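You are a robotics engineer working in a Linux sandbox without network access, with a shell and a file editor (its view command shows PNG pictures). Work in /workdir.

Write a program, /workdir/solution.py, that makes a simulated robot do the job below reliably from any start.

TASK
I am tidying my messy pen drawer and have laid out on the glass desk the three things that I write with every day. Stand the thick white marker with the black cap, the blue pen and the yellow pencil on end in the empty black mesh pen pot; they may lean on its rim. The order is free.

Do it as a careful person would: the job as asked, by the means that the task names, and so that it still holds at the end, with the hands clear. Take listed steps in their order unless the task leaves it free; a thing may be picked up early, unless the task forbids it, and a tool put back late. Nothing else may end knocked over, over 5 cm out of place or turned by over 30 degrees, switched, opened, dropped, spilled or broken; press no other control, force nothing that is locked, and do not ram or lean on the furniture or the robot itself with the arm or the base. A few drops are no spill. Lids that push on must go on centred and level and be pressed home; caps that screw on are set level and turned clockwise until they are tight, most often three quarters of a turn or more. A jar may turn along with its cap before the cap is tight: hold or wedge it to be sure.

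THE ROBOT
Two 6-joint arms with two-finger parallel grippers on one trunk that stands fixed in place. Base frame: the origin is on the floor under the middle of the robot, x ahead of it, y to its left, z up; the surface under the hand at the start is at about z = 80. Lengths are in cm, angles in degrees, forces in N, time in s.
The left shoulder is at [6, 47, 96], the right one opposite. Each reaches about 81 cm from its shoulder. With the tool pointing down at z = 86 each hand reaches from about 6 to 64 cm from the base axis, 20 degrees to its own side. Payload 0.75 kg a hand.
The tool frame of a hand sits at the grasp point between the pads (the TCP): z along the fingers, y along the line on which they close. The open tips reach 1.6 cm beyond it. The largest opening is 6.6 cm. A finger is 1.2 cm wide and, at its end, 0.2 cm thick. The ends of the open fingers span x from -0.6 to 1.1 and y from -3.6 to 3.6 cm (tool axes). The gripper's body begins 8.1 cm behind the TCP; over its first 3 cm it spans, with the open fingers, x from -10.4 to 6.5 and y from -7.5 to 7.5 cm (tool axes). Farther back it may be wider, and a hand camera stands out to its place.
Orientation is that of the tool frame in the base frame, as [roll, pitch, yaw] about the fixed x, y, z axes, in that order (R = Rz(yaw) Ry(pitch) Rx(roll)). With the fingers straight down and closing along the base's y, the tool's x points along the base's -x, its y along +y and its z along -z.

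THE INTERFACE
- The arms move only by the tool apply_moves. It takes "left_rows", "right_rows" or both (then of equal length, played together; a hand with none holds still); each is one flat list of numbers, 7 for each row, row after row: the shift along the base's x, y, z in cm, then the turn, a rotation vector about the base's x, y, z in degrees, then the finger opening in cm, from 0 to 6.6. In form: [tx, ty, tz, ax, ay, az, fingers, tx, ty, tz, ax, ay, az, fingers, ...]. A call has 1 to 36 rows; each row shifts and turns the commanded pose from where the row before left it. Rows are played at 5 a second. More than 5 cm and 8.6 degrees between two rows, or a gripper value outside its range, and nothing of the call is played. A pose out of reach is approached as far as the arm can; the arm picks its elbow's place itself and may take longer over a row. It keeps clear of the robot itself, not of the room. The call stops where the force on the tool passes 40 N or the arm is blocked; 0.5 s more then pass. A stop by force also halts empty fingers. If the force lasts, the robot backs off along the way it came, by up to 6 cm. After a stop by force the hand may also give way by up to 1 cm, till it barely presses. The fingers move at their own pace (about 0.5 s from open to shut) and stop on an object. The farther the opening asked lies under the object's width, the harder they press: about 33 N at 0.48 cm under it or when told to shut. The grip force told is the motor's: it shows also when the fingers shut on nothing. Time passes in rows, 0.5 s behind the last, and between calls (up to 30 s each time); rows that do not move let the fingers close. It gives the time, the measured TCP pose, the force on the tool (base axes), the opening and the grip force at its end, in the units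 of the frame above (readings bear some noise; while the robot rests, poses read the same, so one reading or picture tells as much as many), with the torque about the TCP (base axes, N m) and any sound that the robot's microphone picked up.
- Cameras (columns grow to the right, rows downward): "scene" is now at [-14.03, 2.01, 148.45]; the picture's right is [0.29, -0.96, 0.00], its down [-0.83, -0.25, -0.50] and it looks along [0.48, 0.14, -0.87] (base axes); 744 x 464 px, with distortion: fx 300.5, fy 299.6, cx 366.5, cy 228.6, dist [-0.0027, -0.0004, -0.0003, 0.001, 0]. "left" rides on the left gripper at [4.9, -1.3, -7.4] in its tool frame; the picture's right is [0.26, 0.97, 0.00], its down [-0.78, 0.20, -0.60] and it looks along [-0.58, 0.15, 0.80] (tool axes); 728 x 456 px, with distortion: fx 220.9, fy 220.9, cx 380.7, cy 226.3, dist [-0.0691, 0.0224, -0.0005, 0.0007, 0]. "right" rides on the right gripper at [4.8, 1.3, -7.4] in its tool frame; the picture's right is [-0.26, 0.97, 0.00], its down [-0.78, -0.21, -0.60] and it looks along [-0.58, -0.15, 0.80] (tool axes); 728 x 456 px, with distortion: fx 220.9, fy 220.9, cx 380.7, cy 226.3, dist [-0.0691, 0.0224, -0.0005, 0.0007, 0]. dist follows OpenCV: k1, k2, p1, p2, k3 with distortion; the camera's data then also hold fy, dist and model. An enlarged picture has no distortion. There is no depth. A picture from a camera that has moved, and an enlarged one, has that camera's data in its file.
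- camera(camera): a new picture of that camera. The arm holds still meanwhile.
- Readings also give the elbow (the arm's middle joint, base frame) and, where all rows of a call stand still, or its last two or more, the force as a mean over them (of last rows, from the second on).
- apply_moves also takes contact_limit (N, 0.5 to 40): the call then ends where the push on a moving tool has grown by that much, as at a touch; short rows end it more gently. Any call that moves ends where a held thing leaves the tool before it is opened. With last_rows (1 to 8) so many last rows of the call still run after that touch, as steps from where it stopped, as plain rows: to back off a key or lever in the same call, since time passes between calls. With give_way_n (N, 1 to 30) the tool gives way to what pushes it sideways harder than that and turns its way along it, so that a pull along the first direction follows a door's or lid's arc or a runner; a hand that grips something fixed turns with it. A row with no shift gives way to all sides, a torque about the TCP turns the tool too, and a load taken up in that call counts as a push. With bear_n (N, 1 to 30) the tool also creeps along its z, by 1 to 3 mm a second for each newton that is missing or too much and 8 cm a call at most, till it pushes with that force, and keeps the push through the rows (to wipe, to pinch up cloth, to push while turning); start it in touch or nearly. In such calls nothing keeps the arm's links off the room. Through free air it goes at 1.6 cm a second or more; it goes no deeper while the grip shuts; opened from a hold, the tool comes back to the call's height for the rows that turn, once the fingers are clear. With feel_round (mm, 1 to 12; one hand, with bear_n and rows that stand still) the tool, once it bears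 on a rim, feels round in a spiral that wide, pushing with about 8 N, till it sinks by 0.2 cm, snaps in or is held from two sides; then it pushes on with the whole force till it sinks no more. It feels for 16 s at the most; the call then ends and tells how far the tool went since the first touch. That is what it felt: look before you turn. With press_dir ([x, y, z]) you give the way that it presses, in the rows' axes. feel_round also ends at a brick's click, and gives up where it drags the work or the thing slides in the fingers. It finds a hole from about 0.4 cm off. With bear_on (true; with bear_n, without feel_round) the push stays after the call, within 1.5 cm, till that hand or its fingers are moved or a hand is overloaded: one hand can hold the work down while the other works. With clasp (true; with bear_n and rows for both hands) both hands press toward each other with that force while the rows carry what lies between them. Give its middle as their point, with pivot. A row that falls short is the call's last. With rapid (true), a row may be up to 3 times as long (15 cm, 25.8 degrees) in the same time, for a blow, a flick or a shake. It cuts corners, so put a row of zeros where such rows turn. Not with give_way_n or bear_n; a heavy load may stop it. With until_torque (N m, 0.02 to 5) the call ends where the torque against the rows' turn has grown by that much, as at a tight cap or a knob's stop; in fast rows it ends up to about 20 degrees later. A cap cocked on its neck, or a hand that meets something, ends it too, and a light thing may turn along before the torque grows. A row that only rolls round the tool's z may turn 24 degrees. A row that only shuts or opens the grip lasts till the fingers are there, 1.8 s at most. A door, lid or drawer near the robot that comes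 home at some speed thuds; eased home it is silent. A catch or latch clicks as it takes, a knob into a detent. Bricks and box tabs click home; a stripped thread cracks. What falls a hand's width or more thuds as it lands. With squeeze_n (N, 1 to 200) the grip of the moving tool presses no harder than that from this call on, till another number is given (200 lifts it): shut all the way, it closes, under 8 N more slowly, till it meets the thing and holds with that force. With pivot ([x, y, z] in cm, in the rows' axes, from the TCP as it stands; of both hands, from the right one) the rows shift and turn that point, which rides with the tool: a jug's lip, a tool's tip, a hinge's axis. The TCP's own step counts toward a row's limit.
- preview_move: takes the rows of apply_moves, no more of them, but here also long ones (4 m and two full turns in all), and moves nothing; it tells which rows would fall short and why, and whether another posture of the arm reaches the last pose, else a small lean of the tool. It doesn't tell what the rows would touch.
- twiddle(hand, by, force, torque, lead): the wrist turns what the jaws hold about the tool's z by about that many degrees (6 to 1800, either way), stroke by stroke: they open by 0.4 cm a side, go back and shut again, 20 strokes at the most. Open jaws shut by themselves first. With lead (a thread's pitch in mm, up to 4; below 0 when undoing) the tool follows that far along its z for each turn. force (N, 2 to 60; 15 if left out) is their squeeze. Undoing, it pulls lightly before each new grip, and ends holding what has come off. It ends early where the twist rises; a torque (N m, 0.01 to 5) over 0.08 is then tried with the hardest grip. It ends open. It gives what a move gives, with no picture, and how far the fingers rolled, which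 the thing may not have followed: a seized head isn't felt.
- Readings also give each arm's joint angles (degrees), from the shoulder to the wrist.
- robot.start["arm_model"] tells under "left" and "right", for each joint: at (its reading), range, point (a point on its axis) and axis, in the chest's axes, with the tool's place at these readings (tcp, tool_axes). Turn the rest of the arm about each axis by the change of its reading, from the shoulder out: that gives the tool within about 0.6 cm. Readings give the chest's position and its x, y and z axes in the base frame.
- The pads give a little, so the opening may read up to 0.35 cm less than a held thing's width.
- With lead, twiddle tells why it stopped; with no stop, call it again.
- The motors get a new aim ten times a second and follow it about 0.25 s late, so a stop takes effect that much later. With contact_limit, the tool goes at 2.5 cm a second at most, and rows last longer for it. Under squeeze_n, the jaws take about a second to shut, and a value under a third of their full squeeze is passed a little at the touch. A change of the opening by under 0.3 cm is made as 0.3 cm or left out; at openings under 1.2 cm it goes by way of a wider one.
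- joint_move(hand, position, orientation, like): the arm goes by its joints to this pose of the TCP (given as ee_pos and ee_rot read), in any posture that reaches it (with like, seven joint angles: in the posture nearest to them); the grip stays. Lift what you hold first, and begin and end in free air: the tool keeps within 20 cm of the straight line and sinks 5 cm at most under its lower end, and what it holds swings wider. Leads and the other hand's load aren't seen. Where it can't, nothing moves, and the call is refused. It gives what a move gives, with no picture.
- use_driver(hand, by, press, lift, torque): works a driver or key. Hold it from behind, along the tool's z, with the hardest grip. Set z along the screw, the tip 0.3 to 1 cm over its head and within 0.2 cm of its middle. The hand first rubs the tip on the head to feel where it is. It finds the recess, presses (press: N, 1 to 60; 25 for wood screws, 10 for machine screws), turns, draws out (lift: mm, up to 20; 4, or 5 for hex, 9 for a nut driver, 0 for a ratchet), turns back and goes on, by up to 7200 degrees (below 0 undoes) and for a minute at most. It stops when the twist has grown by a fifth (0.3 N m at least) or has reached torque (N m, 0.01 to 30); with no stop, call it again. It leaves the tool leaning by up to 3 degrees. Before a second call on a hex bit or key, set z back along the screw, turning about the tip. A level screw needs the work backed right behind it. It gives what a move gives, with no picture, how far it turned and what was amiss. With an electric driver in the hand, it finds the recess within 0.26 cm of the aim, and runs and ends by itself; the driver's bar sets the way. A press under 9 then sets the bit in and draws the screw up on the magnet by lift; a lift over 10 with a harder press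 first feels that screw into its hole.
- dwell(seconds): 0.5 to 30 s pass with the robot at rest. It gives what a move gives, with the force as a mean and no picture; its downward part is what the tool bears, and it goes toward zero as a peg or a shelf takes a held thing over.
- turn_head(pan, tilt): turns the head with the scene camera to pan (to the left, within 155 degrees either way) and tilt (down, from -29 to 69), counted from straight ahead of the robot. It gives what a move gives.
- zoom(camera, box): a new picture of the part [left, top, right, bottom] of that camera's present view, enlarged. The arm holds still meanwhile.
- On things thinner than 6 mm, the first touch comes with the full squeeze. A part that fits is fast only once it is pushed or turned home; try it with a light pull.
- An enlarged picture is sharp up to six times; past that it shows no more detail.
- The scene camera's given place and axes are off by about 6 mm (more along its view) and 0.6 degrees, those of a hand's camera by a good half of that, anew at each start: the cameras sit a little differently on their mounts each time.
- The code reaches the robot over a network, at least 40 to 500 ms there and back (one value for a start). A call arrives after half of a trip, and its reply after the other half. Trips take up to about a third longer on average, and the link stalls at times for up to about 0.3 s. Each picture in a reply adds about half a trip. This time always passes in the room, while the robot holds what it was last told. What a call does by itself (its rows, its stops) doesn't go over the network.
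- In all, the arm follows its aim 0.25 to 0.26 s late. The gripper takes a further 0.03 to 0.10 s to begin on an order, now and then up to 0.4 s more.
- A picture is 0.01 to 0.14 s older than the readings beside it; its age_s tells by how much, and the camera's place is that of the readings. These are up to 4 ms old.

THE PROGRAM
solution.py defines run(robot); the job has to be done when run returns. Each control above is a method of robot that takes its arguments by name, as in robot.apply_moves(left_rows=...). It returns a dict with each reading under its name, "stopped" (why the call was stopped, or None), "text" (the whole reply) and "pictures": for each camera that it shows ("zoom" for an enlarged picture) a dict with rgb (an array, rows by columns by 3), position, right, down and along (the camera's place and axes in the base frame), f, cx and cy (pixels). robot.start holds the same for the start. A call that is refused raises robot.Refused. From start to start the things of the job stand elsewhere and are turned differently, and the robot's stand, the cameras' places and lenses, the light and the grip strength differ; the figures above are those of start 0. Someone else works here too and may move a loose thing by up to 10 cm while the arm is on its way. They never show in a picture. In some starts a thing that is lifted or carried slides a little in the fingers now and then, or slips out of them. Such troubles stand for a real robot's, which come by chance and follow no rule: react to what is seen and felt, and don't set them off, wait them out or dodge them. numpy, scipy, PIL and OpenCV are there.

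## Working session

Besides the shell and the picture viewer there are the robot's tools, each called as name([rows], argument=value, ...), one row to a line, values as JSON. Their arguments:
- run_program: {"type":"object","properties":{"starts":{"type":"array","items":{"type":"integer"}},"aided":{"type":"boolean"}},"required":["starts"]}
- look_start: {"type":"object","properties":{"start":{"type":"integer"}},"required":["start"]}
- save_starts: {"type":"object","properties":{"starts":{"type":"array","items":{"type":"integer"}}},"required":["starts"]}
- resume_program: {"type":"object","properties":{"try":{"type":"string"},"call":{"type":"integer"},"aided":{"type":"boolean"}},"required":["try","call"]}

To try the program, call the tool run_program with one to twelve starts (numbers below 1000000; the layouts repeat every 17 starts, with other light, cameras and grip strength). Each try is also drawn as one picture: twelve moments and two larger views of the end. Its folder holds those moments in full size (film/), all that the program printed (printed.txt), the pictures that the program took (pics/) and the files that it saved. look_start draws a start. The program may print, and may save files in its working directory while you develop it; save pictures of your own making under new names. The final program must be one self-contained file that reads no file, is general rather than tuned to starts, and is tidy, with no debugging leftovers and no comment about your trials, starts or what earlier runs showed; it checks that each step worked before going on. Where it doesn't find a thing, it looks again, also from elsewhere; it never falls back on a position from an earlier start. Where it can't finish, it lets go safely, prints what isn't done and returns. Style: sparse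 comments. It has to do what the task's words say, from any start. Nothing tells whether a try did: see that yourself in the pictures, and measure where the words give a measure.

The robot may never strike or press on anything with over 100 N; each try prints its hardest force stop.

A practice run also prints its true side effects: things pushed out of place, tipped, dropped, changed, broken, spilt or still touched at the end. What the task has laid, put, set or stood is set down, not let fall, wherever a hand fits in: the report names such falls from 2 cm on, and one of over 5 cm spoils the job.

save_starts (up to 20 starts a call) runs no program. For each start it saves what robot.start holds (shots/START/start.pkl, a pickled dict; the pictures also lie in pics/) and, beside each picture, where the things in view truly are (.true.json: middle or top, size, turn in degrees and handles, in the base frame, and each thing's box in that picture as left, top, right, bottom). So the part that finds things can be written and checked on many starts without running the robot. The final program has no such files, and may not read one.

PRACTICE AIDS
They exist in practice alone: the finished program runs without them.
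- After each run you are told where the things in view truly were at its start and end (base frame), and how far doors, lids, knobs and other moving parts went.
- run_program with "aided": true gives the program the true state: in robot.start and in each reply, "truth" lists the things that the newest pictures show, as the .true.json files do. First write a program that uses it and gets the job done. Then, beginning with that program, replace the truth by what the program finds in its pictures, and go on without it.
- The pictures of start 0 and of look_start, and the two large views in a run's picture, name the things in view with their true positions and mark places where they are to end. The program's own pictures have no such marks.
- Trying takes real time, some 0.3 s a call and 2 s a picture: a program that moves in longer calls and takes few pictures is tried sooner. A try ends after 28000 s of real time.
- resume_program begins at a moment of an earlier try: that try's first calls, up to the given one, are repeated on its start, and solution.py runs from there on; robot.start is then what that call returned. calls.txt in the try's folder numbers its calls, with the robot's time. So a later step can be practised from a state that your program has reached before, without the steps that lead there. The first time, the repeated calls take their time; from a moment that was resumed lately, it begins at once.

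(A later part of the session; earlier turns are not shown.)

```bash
        raised = positions + lane.up * (entry_height(standing) - lane.foot[2]) / lane.up[2]
        costs = lane_cost + np.maximum(strain(shoulder, positions, rotations), strain(shoulder, raised, rotations))
        if near is not None:
            costs = costs + angle_between(rotations, near) / 15
        for i in np.flatnonzero(costs < best[0]):
            hand = posed(points, positions[i], rotations[i])
            gap = clearance(np.vstack([hand, hand + 2 * lane.up]), pot, standing)
            sight = segment_distance(hand[:len(BODY_POINTS)], np.array([lane.foot + 8 * lane.up, eye])).min()
            cost = costs[i] + 2 * max(2 - gap, 0) + 10 * max(0.7 - gap, 0) + 0.6 * max(4 - sight, 0)
            if gap > 0.15 and hand[:, 2].min() > DESK_Z + 4 and cost < best[0]:
                best = (cost, lane, rotations[i])
    return best


def plan_grasp(arms, pen, ends, pot, standing, lying, eye, tried):
    """The best (arm, grasp) for taking the pen from the desk to the pot, or None."""
    lanes = free_lanes(pen, pot, standing)
    others = {other: place for other, place in {**lying, **standing}.items() if other != pen}
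    best, best_cost = None, np.inf
    for arm, top, side, tilt in itertools.product(arms, (0, 1), (-1, 1), (28, 34, 20, 10, 0)):
        options = []
        for roll, skew in itertools.product((0, 8, -8, 16, -16, 24, -24), (0, 9, -9, 18, -18)):
            grasp = Grasp(top, side, tilt, roll, skew)
            position, rotation = grasp_pose(pen, ends, grasp)
            cost = (abs(roll) / 7 + (roll / 16) ** 2 + abs(skew) / 6 + abs(tilt - 28) / 12 + 3 * (side > 0)
                    + (pen.grips[top] - min(pen.grips)) + 1.5 * tried.count((arm, top))
                    + strain(arm.shoulder, position + np.outer([0, 4], UP), rotation).max())
            if cost < best_cost:
                hand = posed(hand_points(pick_opening(pen, grasp)), position, rotation)
                gap = clearance(np.vstack([hand + rise * UP for rise in (0, 3, 6)]), pot, others)
                lowest = hand[:len(BODY_POINTS), 2].min() - DESK_Z
                trunk = norm(hand[:, :2] - arm.shoulder[:2]).min()
                if gap > 0.5 and lowest > 2 and trunk > 13:
                    options.append((cost + 2.5 * max(3 - gap, 0) + max(5 - lowest, 0) + ramp(trunk, 18, 13), grasp))
        if options and min(options)[0] < best_cost:
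            cost, grasp = min(options)
            cost += plan_insertion(arm.shoulder, pen, ends_in_hand(pen, grasp), top, pot, standing, lanes, eye)[0]
            if cost < best_cost:
                best, best_cost = (arm, grasp), cost
    return best


def plan_watch(shoulder, pot, eye, busy):
    """A pose from which a hand's camera sees the pot from the side, clear of the busy points."""
    options = []
    for offset, tilt, distance in itertools.product(range(55, 130, 10), (50, 42), (18, 21)):
        azimuth = bearing(eye - pot) - np.sign(shoulder[1]) * offset
        rotation = leaning_tool(azimuth + 180, tilt)
        position = pot + distance * heading(azimuth) + 23 * UP
        gap = norm(posed(hand_points(WIDE_OPEN), position, rotation)[:, None] - busy).min()
        sight = np.array([position - 8 * rotation[:, 2], pot + 14 * UP + 5 * heading(azimuth)])
        cost = (strain(shoulder, position, rotation) + abs(offset - 90) / 15 + (distance - 18) / 3 + (50 - tilt) / 8
                + 2 * max(9 - gap, 0) + max(4 - segment_distance(busy, sight).min(), 0))
        options.append((cost, position, rotation))
    return min(options, key=lambda option: option[0])[1:]


E
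cat > src/d_arm.py <<'E'
# ---------------------------------------------------------------- moving

class Trouble(Exception):
    """A step did not work; the job looks again and starts that pen anew."""


class Arm:
    def __init__(self, robot, name):
        self.robot, self.name = robot, name
        self.shoulder = np.add(robot.start["arm_model"][name]["point"][1], robot.start["chest position"])
        self.opening = WIDE_OPEN
        self.pen = None
        self.held = None  # the ends of the held pen, in the tool frame
        self.read(robot.start)

    def read(self, reply):
        self.position = np.array(reply[self.name + "_ee_pos"], float)
        self.rotation = Rotation.from_euler("xyz", reply[self.name + "_ee_rot"], degrees=True).as_matrix()
        self.width = reply[self.name + "_grip_width"]

    def outline(self):
        """Points on the hand and on what it holds, in the tool frame."""
        points = hand_points(max(self.width, self.opening))
        return points if self.pen is None else np.vstack([points, np.linspace(*self.held, 12)])

    def points(self):
        return posed(self.outline(), self.position, self.rotation)

    def held_ends(self):
        return posed(self.held, self.position, self.rotation)

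    def play(self, steps, rest=1):
        """Plays steps (shift and turn), then rows at rest, and checks that nothing stopped or slipped out."""
        rows = [[*map(float, step), float(self.opening)] for step in list(steps) + [np.zeros(6)] * rest]
        for first in range(0, len(rows), 36):
            reply = self.robot.apply_moves(**{self.name + "_rows": sum(rows[first:first + 36], [])})
            self.read(reply)
            if self.pen is not None and self.width < 0.8 * self.pen.radius:
                pen, self.pen = self.pen, None
                raise Trouble(f"the {pen.name} left the fingers")
            if reply["stopped"]:
                raise Trouble(f"the {self.name} arm {reply['stopped']}")

    def follow(self, path, speed=2.5, rest=2):
        """Goes along a finely sampled path of poses, at up to speed per row."""
        steps, (position, rotation) = [], path[0]
        for here, ahead in zip(path[1:], path[2:] + [None]):
            if ahead is None or norm(ahead[0] - position) > speed or angle_between(ahead[1], rotation) > 7.5:
                steps.append(np.r_[here[0] - position, Rotation.from_matrix(here[1] @ rotation.T).as_rotvec(degrees=True)])
                position, rotation = here
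        self.play(steps, rest)

    def glide(self, position, rotation=None, speed=2.5):
        """Moves straight."""
        rotation = self.rotation if rotation is None else rotation
        self.follow(straight((self.position, self.rotation), (position, rotation)), speed)

    def settle(self, position, rotation, tolerance=0.2, rounds=3):
        """Makes up for what the soft joints fall short, but never upward: that would only slacken them."""
        for _ in range(rounds):
            error = position - self.position
            error[2] = min(error[2], 0) if error[2] < 0.8 else error[2]
            if norm(error) < tolerance and angle_between(rotation, self.rotation) < 1.2:
                break
            self.glide(self.position + error, rotation)

    def raised(self, pose, height):
        position, rotation = pose
        return within_reach(self.shoulder, position + max(height - position[2], 0) * UP, rotation), rotation

    def travel(self, position, rotation, pot, pens):
        """Goes up, across by its joints, and down, on the lowest way that clears everything."""
        start, goal, outline = (self.position, self.rotation), (position, rotation), self.outline()
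        ways = []
        for height in (93, 96, 99, 102, 105, 108, 112):
            first, last = self.raised(start, height), self.raised(goal, height)
            joints = np.linspace(posture(self.shoulder, *first), posture(self.shoulder, *last), 160)
            across = [tool_pose(self.shoulder, q) for q in joints]
            swept = np.array([posed(outline, *pose) for pose in across[::4]])
            spare = min(clearance(swept, pot, pens).min() - 2.5, swept[..., 2].min() - DESK_Z - POT_HEIGHT - 0.5, 0)
            ways.append((spare - 0.02 * height, straight(start, across[0]) + across + straight(across[-1], goal)))
        self.follow(max(ways, key=lambda way: way[0])[1])

    def touch_down(self, direction, limit, target=None):
        """Steps along the direction till the tool stalls; tells whether it did so within the limit."""
        origin = self.position if target is None else target - direction * ((target - self.position) @ direction)
        gone = [0.0]
        while gone[-1] < limit and len(gone) < limit / 0.3 + 6:
            aside = origin + gone[-1] * direction - self.position
            self.play([np.r_[0.3 * direction + 0.5 * aside, 0, 0, 0]])
            gone.append((self.position - origin) @ direction)
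            if len(gone) > 2 and gone[-1] - gone[-3] < 0.2 and gone[-1] - gone[-2] < 0.1:
                return True
        return False

    def set_fingers(self, opening):
        self.opening = opening
        self.play([], 4)

    def look(self, box=None):
        """The view of this hand's camera, with the fingers masked."""
        reply = self.robot.camera(camera=self.name) if box is None else self.robot.zoom(camera=self.name, box=box)
        self.read(reply)
        view = View(reply["pictures"][self.name if box is None else "zoom"], blur=0.9)
        for side in (1, -1):
            view.hide(posed(finger_points(self.width, side), self.position, self.rotation))
        return view


def straight(start, goal):
    twist = Rotation.from_matrix(goal[1] @ start[1].T).as_rotvec()
    count = 2 + int(norm(goal[0] - start[0]) / 0.25 + np.degrees(norm(twist)))
    return [(start[0] + t * (goal[0] - start[0]), Rotation.from_rotvec(t * twist).as_matrix() @ start[1])
            for t in np.linspace(0, 1, count)]


E
cat > src/e_job.py <<'E'
# ---------------------------------------------------------------- the job

POT_SEEN, POT_GLIMPSED = 0.45, 0.3
LYING_SEEN, LYING_GLIMPSED, NEAR_SEEN = 0.6, 0.4, 0.42
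HELD_SEEN, STANDING_SEEN = 0.35, 0.3


def zoom_box(view, point, width):
    """A box of that many pixels across round the point, kept inside the view."""
    rows, columns = view.planes.shape[:2]
    size = np.array([width, width * rows / columns])
    corner = np.clip(view.pixels(point) - size / 2, 0, [columns, rows] - size)
    return [float(v) for v in (*corner, *(corner + size))]


class Job:
    def __init__(self, robot):
        self.robot = robot
        self.arms = [Arm(robot, "left"), Arm(robot, "right")]
        self.scene = None
        self.pot = None
        self.lying, self.standing = {}, {}
        self.tried = {pen: [] for pen in PENS}
        self.false_leads = {pen: [] for pen in PENS}
        self.missing = set()
        self.watch_box = None
        self.taken_from = None

    # ---- getting about

    def other(self, arm):
        return self.arms[arm is self.arms[0]]

    def travel(self, arm, position, rotation):
        pot = DESK_MIDDLE if self.pot is None else self.pot
        arm.travel(position, rotation, pot, self.standing)

    def park(self, arm):
        position = np.array([28.0, 0.8 * arm.shoulder[1], DESK_Z + 26])
        rotation = leaning_tool(0, 0)
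        if norm(arm.position - position) > 4 or angle_between(arm.rotation, rotation) > 10:
            self.travel(arm, position, rotation)

    def zoom_scene(self, point, width):
        """An enlarged scene view, that many cm across at the point."""
        pixels = width * self.scene.lens[0, 0] / norm(point - self.scene.position)
        reply = self.robot.zoom(camera="scene", box=zoom_box(self.scene, point, pixels))
        return View(reply["pictures"]["zoom"])

    def aim_head(self):
        sight = DESK_MIDDLE - self.robot.start["pictures"]["scene"]["position"]
        self.robot.turn_head(pan=float(bearing(sight)), tilt=float(np.degrees(np.arcsin(-unit(sight)[2]))))
        self.scene = View(self.robot.camera(camera="scene")["pictures"]["scene"])

    # ---- finding things

    def views_from_hands(self):
        """Yields views of the desk from the hands' cameras, with the middle of what each shows."""
        for arm, (x, y) in itertools.product(self.arms, ((32, 22), (30, 4), (44, 12))):
            spot = np.array([x, y * np.sign(arm.shoulder[1]), DESK_Z + 22])
            rotation = leaning_tool(bearing(spot - arm.shoulder), 22)
            self.park(self.other(arm))
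            arm.opening = WIDE_OPEN
            self.travel(arm, within_reach(arm.shoulder, spot, rotation), rotation)
            view = arm.look()
            yield view, view.position + rotation[:, 2] * (DESK_Z - view.position[2]) / rotation[2, 2]

    def put_pot(self, foot):
        if self.pot is not None:
            self.standing = {pen: ends + foot - self.pot for pen, ends in self.standing.items()}
        self.pot = foot

    def track_pot(self, view, reach):
        """Updates the pot's place from a scene view; tells how far it has moved, or None if it is hidden."""
        foot, score = find_pot(view, self.pot, reach)
        if norm(foot - self.pot) > 1.5 and score < POT_SEEN:
            foot, score = find_pot(view, self.pot, 1.0)
        if score < POT_GLIMPSED:
            return None
        moved = norm(foot - self.pot)
        self.put_pot(foot)
        return moved

    def locate_pot(self, view):
        foot, score = find_pot(view, DESK_MIDDLE, 32)
        if score < POT_SEEN:
            foot, score = find_pot(self.zoom_scene(foot + 5 * UP, 45), foot, 12)
        if score < POT_SEEN:
            for hand_view, middle in self.views_from_hands():
                foot, score = find_pot(hand_view, middle, 25)
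                if score > POT_SEEN:
                    break
            else:
                raise Trouble("the pen pot is not to be seen")
        self.put_pot(foot)

    def spot(self, view, pen, centre, reach, give, least):
        """The ends of the pen where the view shows it lying, or None."""
        for ends, score in find_lying(view, pen, centre, reach, give):
            ruled_out = any(norm(ends.mean(0) - lead) < 3 for lead in self.false_leads[pen])
            if score > least and not ruled_out and segment_distance(self.pot, ends) > POT_RADIUS - 0.8:
                return ends
        return None

    def search(self, pen, view):
        """Looks for a pen that the scene view does not show well."""
        for hand_view, middle in self.views_from_hands():
            ends = self.spot(hand_view, pen, middle, 24, 1.0, LYING_SEEN)
            if ends is not None:
                return ends
        return self.spot(view, pen, DESK_MIDDLE, 45, 0.5, LYING_GLIMPSED)

    def survey(self):
        """Finds the pot and the pens that still lie on the desk; returns the next one to take."""
        for arm in self.arms:
            self.park(arm)
        view = self.zoom_scene(DESK_MIDDLE, 95)
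        self.locate_pot(view)
        wanted = [pen for pen in PENS if pen not in self.standing and pen not in self.missing]
        found = {pen: self.spot(view, pen, DESK_MIDDLE, 38, 0.5, LYING_SEEN if i else LYING_GLIMPSED)
                 for i, pen in enumerate(wanted)}
        pen = wanted[0]
        if found[pen] is None:
            found[pen] = self.search(pen, view)
        self.lying = {other: ends for other, ends in found.items() if ends is not None}
        if pen not in self.lying:
            self.missing.add(pen)
            raise Trouble(f"the {pen.name} is not to be seen")
        return pen

    def watch_pot(self, watcher, busy):
        """Brings a free hand to where its camera sees the pot from the side."""
        watcher.opening = WIDE_OPEN
        self.travel(watcher, *plan_watch(watcher.shoulder, self.pot, self.scene.position, busy))
        self.watch_box = zoom_box(watcher.look(), self.pot + 13 * UP, 430)

    def see_pot(self, watcher):
        """The scene view and the watcher's view of the pot, brought to agree on it; None if it has moved."""
        scene = self.zoom_scene(self.pot + 14 * UP, 48)
        moved = self.track_pot(scene, 12)
        if moved is None:
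            raise Trouble("the pen pot is out of sight")
        side, score = align_on_pot(watcher.look(self.watch_box), self.pot)
        return [scene, side] if moved < 2.5 and score > POT_GLIMPSED else None

    def inspect_pot(self, watcher, pens):
        """Looks which of the pens stand in the pot, and how."""
        for _ in range(3):
            views = self.see_pot(watcher)
            if views is not None:
                break
            self.watch_pot(watcher, self.other(watcher).points())
        else:
            raise Trouble("the pen pot cannot be seen from the side")
        for pen in pens:
            known = self.standing.pop(pen, None)
            ends, score = fit_standing(views, pen, self.pot, (0, 1) if known is None else [known[:, 2].argmax()])
            if score > STANDING_SEEN:
                self.standing[pen] = ends

    # ---- taking a pen

    def sight_pen(self, arm, pen, ends, reach, on_desk=False):
        """The pen's place as the hand's own camera shows it."""
        view = arm.look()
        if on_desk:
            view = view.moved(np.eye(3), (DESK_Z + tip_depth(arm.rotation, arm.width) - arm.position[2]) * UP)
        seen, score = fit_lying(view, pen, ends, reach, 1.0)
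        if score < NEAR_SEEN:
            raise Trouble(f"the {pen.name} is not where it was seen")
        return seen

    def approach(self, arm, pen, grasp):
        """Brings the open fingers down round the pen, guided by the hand's camera; returns the pen's ends."""
        ends = first_seen = self.lying[pen]
        arm.opening = pick_opening(pen, grasp)
        position, rotation = grasp_pose(pen, ends, grasp)
        self.travel(arm, *arm.raised((position, rotation), DESK_Z + 11))
        try:
            ends = self.sight_pen(arm, pen, ends, 4.0)
        except Trouble:
            self.false_leads[pen].append(ends.mean(0))
            raise
        if (self.track_pot(self.zoom_scene(self.pot + 5 * UP, 48), 12) or 0) > 2:
            raise Trouble("the pen pot has been moved")
        for _ in range(4):
            position, rotation = grasp_pose(pen, ends, grasp)
            if norm(ends - first_seen).max() > 4.5:
                raise Trouble(f"the {pen.name} has been moved")
            arm.glide(position + 3.2 * UP, rotation)
            arm.settle(position + 3.2 * UP, rotation, 0.3, 2)
            ends = self.sight_pen(arm, pen, ends, 2.4)
            position, rotation = grasp_pose(pen, ends, grasp)
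            if norm((position - arm.position)[:2]) > 1.5:
                continue
            floor = DESK_Z + tip_depth(rotation, arm.opening)
            low = np.r_[position[:2], floor + 1.1]
            arm.glide(low, rotation, 1.0)
            arm.settle(low, rotation, 0.3, 2)
            touched = arm.touch_down(-UP, arm.position[2] - floor + 1.5, position)
            if touched and arm.position[2] < floor + 0.9:
                ends = self.sight_pen(arm, pen, ends, 1.6, on_desk=True)
                miss = (grasp_pose(pen, ends, grasp)[0] - arm.position) * [1, 1, 0]
                along = unit(ends[1] - ends[0])
                if abs(miss @ along) < 0.55 and norm(np.cross(miss, along)) < arm.opening / 2 - pen.radius - 0.4:
                    return ends
            arm.glide(arm.position + 5 * UP)
        raise Trouble(f"the fingers did not get round the {pen.name}")

    def pick(self, pen):
        plan = plan_grasp(self.arms, pen, self.lying[pen], self.pot, self.standing, self.lying,
                          self.scene.position, self.tried[pen])
        if plan is None:
            self.missing.add(pen)
            raise Trouble(f"no hand can take the {pen.name} where it lies")
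        arm, grasp = plan
        self.park(self.other(arm))
        self.approach(arm, pen, grasp)
        if grasp.roll:
            # The lower finger rises as it closes, so the hand has to follow it down.
            arm.set_fingers(2 * pen.radius + 0.7)
            arm.touch_down(-UP, 1.2)
        arm.set_fingers(0.0)
        if not pen.radius < arm.width < 2 * pen.radius + 0.6:
            self.tried[pen].append((arm, grasp.top))
            arm.set_fingers(pick_opening(pen, grasp))
            raise Trouble(f"the fingers missed the {pen.name}")
        arm.pen, arm.held = pen, ends_in_hand(pen, grasp)
        self.taken_from = (arm.position, arm.rotation)
        del self.lying[pen]
        arm.glide(arm.position + 6 * UP, speed=1.5)
        return arm, grasp.top

    def lay_back(self, arm):
        """Lays the held pen down where it was taken."""
        position, rotation = self.taken_from
        pen = arm.pen
        self.park(self.other(arm))
        self.travel(arm, position + 4 * UP, rotation)
        arm.touch_down(-UP, 6.0, position)
        arm.pen = None
        arm.set_fingers(release_opening(pen) + 1)

    # ---- standing it in the pot

    def choose_lane(self, arm, top, near=None):
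        lanes = free_lanes(arm.pen, self.pot, self.standing)
        _, lane, rotation = plan_insertion(arm.shoulder, arm.pen, arm.held, top, self.pot, self.standing, lanes,
                                           self.scene.position, near)
        if lane is None:
            raise Trouble(f"there is no way into the pot for the {arm.pen.name} as it is held")
        return lane, rotation

    def measure_held(self, arm, top, views, reach):
        """Updates where the pen sits in the hand, as seen against the pot; tells whether it was seen."""
        ends, score = fit_held(views, arm.pen, arm.held_ends(), top, reach)
        if score > HELD_SEEN:
            arm.held = (ends - arm.position) @ arm.rotation
        return score > HELD_SEEN

    def line_up(self, arm, top):
        """Holds the pen over a free lane into the pot, and returns that lane."""
        watcher, height = self.other(arm), entry_height(self.standing)
        for _ in range(3):
            self.track_pot(self.zoom_scene(self.pot + 5 * UP, 48), 12)
            lane, rotation = self.choose_lane(arm, top)
            self.park(watcher)
            self.travel(arm, *lane_pose(lane, arm.held, top, rotation, height + 1))
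            self.watch_pot(watcher, arm.points())
            views = self.see_pot(watcher)
            if views is None or not self.measure_held(arm, top, views, 6.0):
                continue
            lane, rotation = self.choose_lane(arm, top, arm.rotation)
            if angle_between(rotation, arm.rotation) < 35:
                arm.glide(*lane_pose(lane, arm.held, top, rotation, height))
                return lane
        raise Trouble(f"the {arm.pen.name} could not be lined up with the pot")

    def lower(self, arm, top, lane):
        """Lowers the pen along the lane till it stands on the pot's floor; False if the pot went away."""
        watcher, anchor = self.other(arm), self.pot
        rim = DESK_Z + POT_HEIGHT
        for height in (entry_height(self.standing), rim + 1.2, rim - 4.5):
            for _ in range(3):
                pose = lane_pose(lane, arm.held, top, arm.rotation, height)
                arm.glide(*pose, speed=1.2)
                arm.settle(*pose)
                views = self.see_pot(watcher)
                if views is None:
                    return False
                lane, anchor = lane._replace(foot=lane.foot + self.pot - anchor), self.pot
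                self.measure_held(arm, top, views, 3.0)
                line = np.array([lane.foot, lane.foot + 40 * lane.up])
                off = segment_distance(arm.held_ends(), line)
                if off[1 - top] < 0.5 and off[top] < 1.0:
                    break
        pose = lane_pose(lane, arm.held, top, arm.rotation, lane.foot[2] + 1.2)
        arm.glide(*pose, speed=0.8)
        arm.settle(*pose, rounds=2)
        position, rotation = lane_pose(lane, arm.held, top, arm.rotation, lane.foot[2])
        beyond = clearance(posed(hand_points(arm.width), position, rotation), self.pot, {}) - 0.2
        arm.touch_down(-lane.up, (arm.position - position) @ lane.up + np.clip(beyond, 0, 1.2), position)
        if arm.held_ends()[1 - top, 2] > lane.foot[2] + 1.6:
            raise Trouble(f"the {arm.pen.name} does not reach the pot's floor")
        return True

    def stand(self, arm, top):
        pen = arm.pen
        for _ in range(3):
            lane = self.line_up(arm, top)
            if self.lower(arm, top, lane):
                break
            self.back_out(arm)
        else:
            raise Trouble("the pen pot does not stay in place")
        self.standing[pen] = arm.held_ends()
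        arm.pen = None
        arm.set_fingers(release_opening(pen))
        arm.glide(arm.position + 7 * lane.up, speed=1.2)
        self.park(arm)
        self.inspect_pot(self.other(arm), list(self.standing))
        if pen not in self.standing:
            raise Trouble(f"the {pen.name} is not seen in the pot")

    def back_out(self, arm):
        """Raises a hand, and the pen in it, clear of the desk and the pot."""
        direction, lowest = UP, arm.points()[:, 2].min()
        if arm.pen is not None:
            ends = arm.held_ends()
            along = unit(ends[ends[:, 2].argmax()] - ends[ends[:, 2].argmin()])
            direction = along if along[2] > 0.8 else UP
        rise = entry_height(self.standing) - lowest
        if rise > 0:
            arm.glide(within_reach(arm.shoulder, arm.position + direction * rise / direction[2], arm.rotation), speed=1.5)

    # ---- the whole of it

    def free_hands(self):
        for arm in sorted(self.arms, key=lambda a: a.pen is None):
            if arm.pen is not None:
                self.back_out(arm)
                self.lay_back(arm)
        for arm in self.arms:
            self.back_out(arm)
            self.park(arm)

    def work(self):
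        self.aim_head()
        dropped = []
        for _ in range(14):
            if len(self.standing) + len(self.missing) == len(PENS):
                break
            pen = None
            try:
                if dropped:
                    self.free_hands()
                    self.watch_pot(self.arms[0], self.arms[1].points())
                    self.inspect_pot(self.arms[0], list(self.standing) + dropped)
                    dropped = []
                    continue
                pen = self.survey()
                self.stand(*self.pick(pen))
            except Trouble as trouble:
                print(f"Trying again: {trouble}.")
                if pen is not None and pen not in self.lying and pen not in self.standing:
                    dropped = [pen]
                try:
                    self.free_hands()
                except Trouble as more:
                    print(f"While clearing the hands: {more}.")


def run(robot):
    job = Job(robot)
    try:
        job.work()
        job.free_hands()
    except (Trouble, robot.Refused) as trouble:
        print(f"Stopped: {trouble}.")
    left = [pen.name for pen in PENS if pen not in job.standing]
    print("Not done: not in the pot: " + ", ".join(left) + "." if left else "All three stand in the pot.")
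E
cat > src/z_dev.py <<'E'


# ---- development logging
import pickle, time, sys
np.set_printoptions(precision=2, suppress=True, linewidth=200)
_log = open('log.txt', 'w', buffering=1); _n = [0]; _T = {}; _now = [0.0]; _Tt = {}
TN = {'marker': 'marker pen', 'blue pen': 'rubber-grip pen', 'pencil': 'pencil'}
def say(*a): print(f'{_now[0]:6.1f}', *a, file=_log)
class _Robot:
    def __init__(s, r): s.r = r; s.start = r.start; s.Refused = r.Refused; s.note(r.start); s.calls = 0
    def note(s, rep):
        _now[0] = rep.get('time_s', _now[0])
        if rep.get('pictures'):
            for t in rep.get('truth') or []:
                if 'centre' in t: _T[t['name']] = t; _Tt[t['name']] = _now[0]
    def __getattr__(s, k):
        def f(**kw):
            rep = getattr(s.r, k)(**kw); s.note(rep); s.calls += 1
            if k == 'apply_moves':
                h = 'left' if 'left_rows' in kw else 'right'
                print(s.calls, _now[0], h, len(kw[h + '_rows']) // 7, np.reshape(kw[h + '_rows'], (-1, 7))[:, :3].sum(0), rep[h + '_ee_pos'], rep[h + '_force'], rep[h + '_grip_width'], rep[h + '_joint angles'], rep['text'].split('head pan')[1].partition('\n')[2], file=open('moves.txt', 'a'))
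            return rep
        return f
_vi = View.__init__
def _init(s, picture, blur=0.7): _vi(s, picture, blur); s.pic = picture; s.blur = blur; s.hulls = []
View.__init__ = _init
_vh = View.hide
def _hide(s, pts): _vh(s, pts); s.hulls.append(pts)
View.hide = _hide
def _pack(x):
    if isinstance(x, View): return dict(VIEW=1, pic={k: (cv2.imencode('.png', v)[1] if k == 'rgb' else v) for k, v in x.pic.items()}, blur=x.blur, hulls=x.hulls, position=x.position, axes=x.axes)
    if isinstance(x, Pen): return x.name
    if isinstance(x, list): return [_pack(v) for v in x]
    return x
def _true(pen):
    t = _T.get(TN[pen.name])
    return 'unknown' if not t else f"true {t['centre']} yaw {t['yaw']} z {t['foot_top_z']} age {_now[0] - _Tt[TN[pen.name]]:.0f}"
_depth = [0]
def _wrap(name, text):
    f = globals()[name]
    def g(*a, **k):
        _depth[0] += 1; t0 = time.process_time()
        try: r = f(*a, **k)
        finally: _depth[0] -= 1
        if not _depth[0]:
            _n[0] += 1; say(f'#{_n[0]} {name}', text(a, r), f'({time.process_time() - t0:.1f}s)')
            if name.startswith(('fi', 'al')): pickle.dump(dict(fn=name, args=[_pack(v) for v in a], result=r if name != 'align_on_pot' else r[1], truth=dict(_T), age={k: _now[0] - v for k, v in _Tt.items()}), open(f'd{_n[0]:03d}_{name}.pkl', 'wb'))
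        return r
    globals()[name] = g
def _e(e): return f'{e.mean(0)} yaw {bearing(e[1] - e[0]):.0f} z {e[:, 2]}'
_wrap('find_pot', lambda a, r: f"{r[0][:2]} {r[1]:.2f} true {_T.get('pen pot', {}).get('centre')}")
_wrap('align_on_pot', lambda a, r: f'{r[1]:.2f} {Rotation.from_matrix(r[0].axes.T @ a[0].axes).as_rotvec(degrees=True)} {r[0].position - a[0].position}')
_wrap('find_lying', lambda a, r: f'{a[1].name} {_e(r[0][0])} {np.array([x[1] for x in r[:4]])} {_true(a[1])}')
_wrap('fit_lying', lambda a, r: f'{a[1].name} {_e(r[0])} {r[1]:.2f} {_true(a[1])}')
_wrap('fit_held', lambda a, r: f'{a[1].name} {_e(r[0])} {r[1]:.2f} shift {(r[0] - a[2]).ravel()} {_true(a[1])}')
_wrap('fit_standing', lambda a, r: f'{a[1].name} {_e(r[0])} {r[1]:.2f} {_true(a[1])}')
_wrap('plan_grasp', lambda a, r: r and f'{r[0].name} {r[1]}')
_wrap('plan_insertion', lambda a, r: f'cost {r[0]:.1f}' + ('' if r[1] is None else f' foot {r[1].foot - a[4]} up {r[1].up} z {r[2][:, 2]}'))
_td = Arm.touch_down
def _touch(s, d, limit, target=None):
    z = s.position[2]; r = _td(s, d, limit, target); say('touch', s.name, r, f'from {z} to {s.position} limit {limit:.1f} target {target}'); return r
Arm.touch_down = _touch
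_sf = Arm.set_fingers
def _set(s, o): _sf(s, o); say('fingers', s.name, round(o, 1), s.width, f'call {s.robot.calls}')
Arm.set_fingers = _set
_ti = Trouble.__init__
def _tr(s, m): _ti(s, m); say('TROUBLE', m)
Trouble.__init__ = _tr
_run = run
def run(robot): _run(_Robot(robot))
E
cat > build.sh <<'E'
#!/bin/bash
cd /workdir; cat src/a_head.py src/b_vision.py src/c_plan.py src/d_arm.py src/e_job.py > final.py
if [ "$1" = dev ]; then cat final.py src/z_dev.py > solution.py; else cp final.py solution.py; fi
python3 -m py_compile solution.py; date
E
chmod +x build.sh; ./build.sh dev
cat > evplan.py <<'E'
import json,time,sys
exec(open('final.py').read())
np.set_printoptions(precision=2,suppress=True)
TN={'marker':'marker pen','blue pen':'rubber-grip pen','pencil':'pencil'}
class A:
    def __init__(s,n,y): s.name=n; s.shoulder=np.array([6,y,96.])
arms=[A('left',47),A('right',-47)]; eye=np.array([-13,0,149.5])
def layout(i):
    T={}
    for c in ['scene','left','right']:
        for t in json.load(open(f'shots/{i}/pics/000_{c}.true.json'))['things']:
            if 'centre' in t: T[t['name']]=t
    return np.r_[T['pen pot']['centre'][:2],80],{p:np.array(T[TN[p.name]]['centre'])+np.outer([-.5,.5],heading(T[TN[p.name]]['yaw']))*p.length for p in PENS}
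if __name__=='__main__':
  for i in range(17):
    pot,ly=layout(i); st={}; s=f'{i:2d}'; t0=time.time()
    for pen in PENS:
        r=plan_grasp(arms,pen,ly[pen],pot,st,ly,eye,[])
        if r is None: s+=' | NONE'; continue
        a,g=r; c,lane,R=plan_insertion(a.shoulder,pen,ends_in_hand(pen,g),g.top,pot,st,free_lanes(pen,pot,st),eye)
        s+=f' | {a.name[0]} {tuple(g)} {c:.1f}'
        h=unit(lane.up*[1,1,0]); off=(lane.foot-pot)*[1,1,0]; off=off-h*(off@h); rr=np.sqrt(max((3.7-pen.radius)**2-off@off,0))
        f=pot+off-h*rr+.6*UP; st[pen]=np.array([f,f+pen.length*unit(2*rr*h+9.2*UP)]); del ly[pen]
    print(s,round(time.time()-t0,1))
E
python3 evplan.py
```

```text
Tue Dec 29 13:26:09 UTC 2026
 0 | l (1, -1, 28, 0, 0) 2.6 | l (0, -1, 28, 0, 0) 4.8 | l (1, -1, 28, 0, 0) 4.1 3.0
 1 | r (0, -1, 28, 0, 0) 3.2 | r (0, -1, 20, 0, 0) 7.9 | r (0, -1, 28, 0, 0) 5.2 3.4
 2 | r (1, -1, 28, 0, 0) 3.2 | r (0, -1, 28, 0, 0) 7.5 | l (0, -1, 20, 0, -9) 4.8 3.2
 3 | r (1, -1, 28, 0, 0) 2.6 | r (1, -1, 28, 0, -9) 6.4 | l (0, -1, 28, 0, 0) 7.1 2.8
 4 | r (1, -1, 28, 0, 0) 2.5 | r (0, -1, 20, -16, 0) 5.0 | l (0, -1, 20, 0, 0) 4.3 2.9
 5 | r (0, -1, 28, 0, 0) 2.6 | r (1, -1, 20, 0, 0) 6.7 | r (1, -1, 28, 0, -9) 3.9 3.4
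 6 | r (1, -1, 28, 0, 0) 2.5 | r (0, -1, 20, -16, 0) 5.0 | r (0, -1, 28, 0, 0) 4.3 3.1
 7 | r (1, -1, 28, 0, 0) 2.7 | r (0, -1, 0, 0, 0) 7.4 | r (0, -1, 28, 0, 0) 4.0 3.2
 8 | r (0, -1, 28, 0, 0) 2.6 | r (1, -1, 28, 0, -9) 6.4 | r (1, -1, 0, 8, 0) 4.3 2.9
 9 | r (0, -1, 28, 0, 0) 2.5 | r (0, -1, 10, 0, 0) 5.4 | l (1, -1, 0, 0, 0) 5.2 3.1
10 | r (0, -1, 28, -8, 0) 2.5 | r (0, -1, 0, 0, 0) 6.4 | r (0, -1, 0, 0, 0) 4.4 3.6
11 | r (0, -1, 28, 0, 0) 2.7 | r (0, -1, 20, 0, 0) 5.0 | l (0, -1, 10, 0, 0) 4.5 3.2
12 | r (0, -1, 28, 0, 0) 2.6 | r (0, 1, 20, 0, 0) 4.9 | l (0, -1, 28, 0, 0) 4.1 2.7
13 | r (1, -1, 28, 0, 0) 2.6 | r (1, -1, 28, 0, 0) 6.9 | l (0, -1, 28, 0, 0) 4.4 3.4
14 | r (0, -1, 20, 0, 0) 3.1 | r (1, -1, 28, -8, 0) 6.4 | l (0, -1, 10, 0, 0) 4.4 2.8
15 | r (1, -1, 28, 0, 0) 2.6 | r (0, -1, 28, 0, 0) 4.9 | l (0, -1, 28, 0, 0) 4.1 3.1
16 | r (1, -1, 28, 0, 0) 2.6 | r (0, -1, 28, 0, 0) 4.8 | l (1, -1, 28, 0, 0) 4.5 3.0
```

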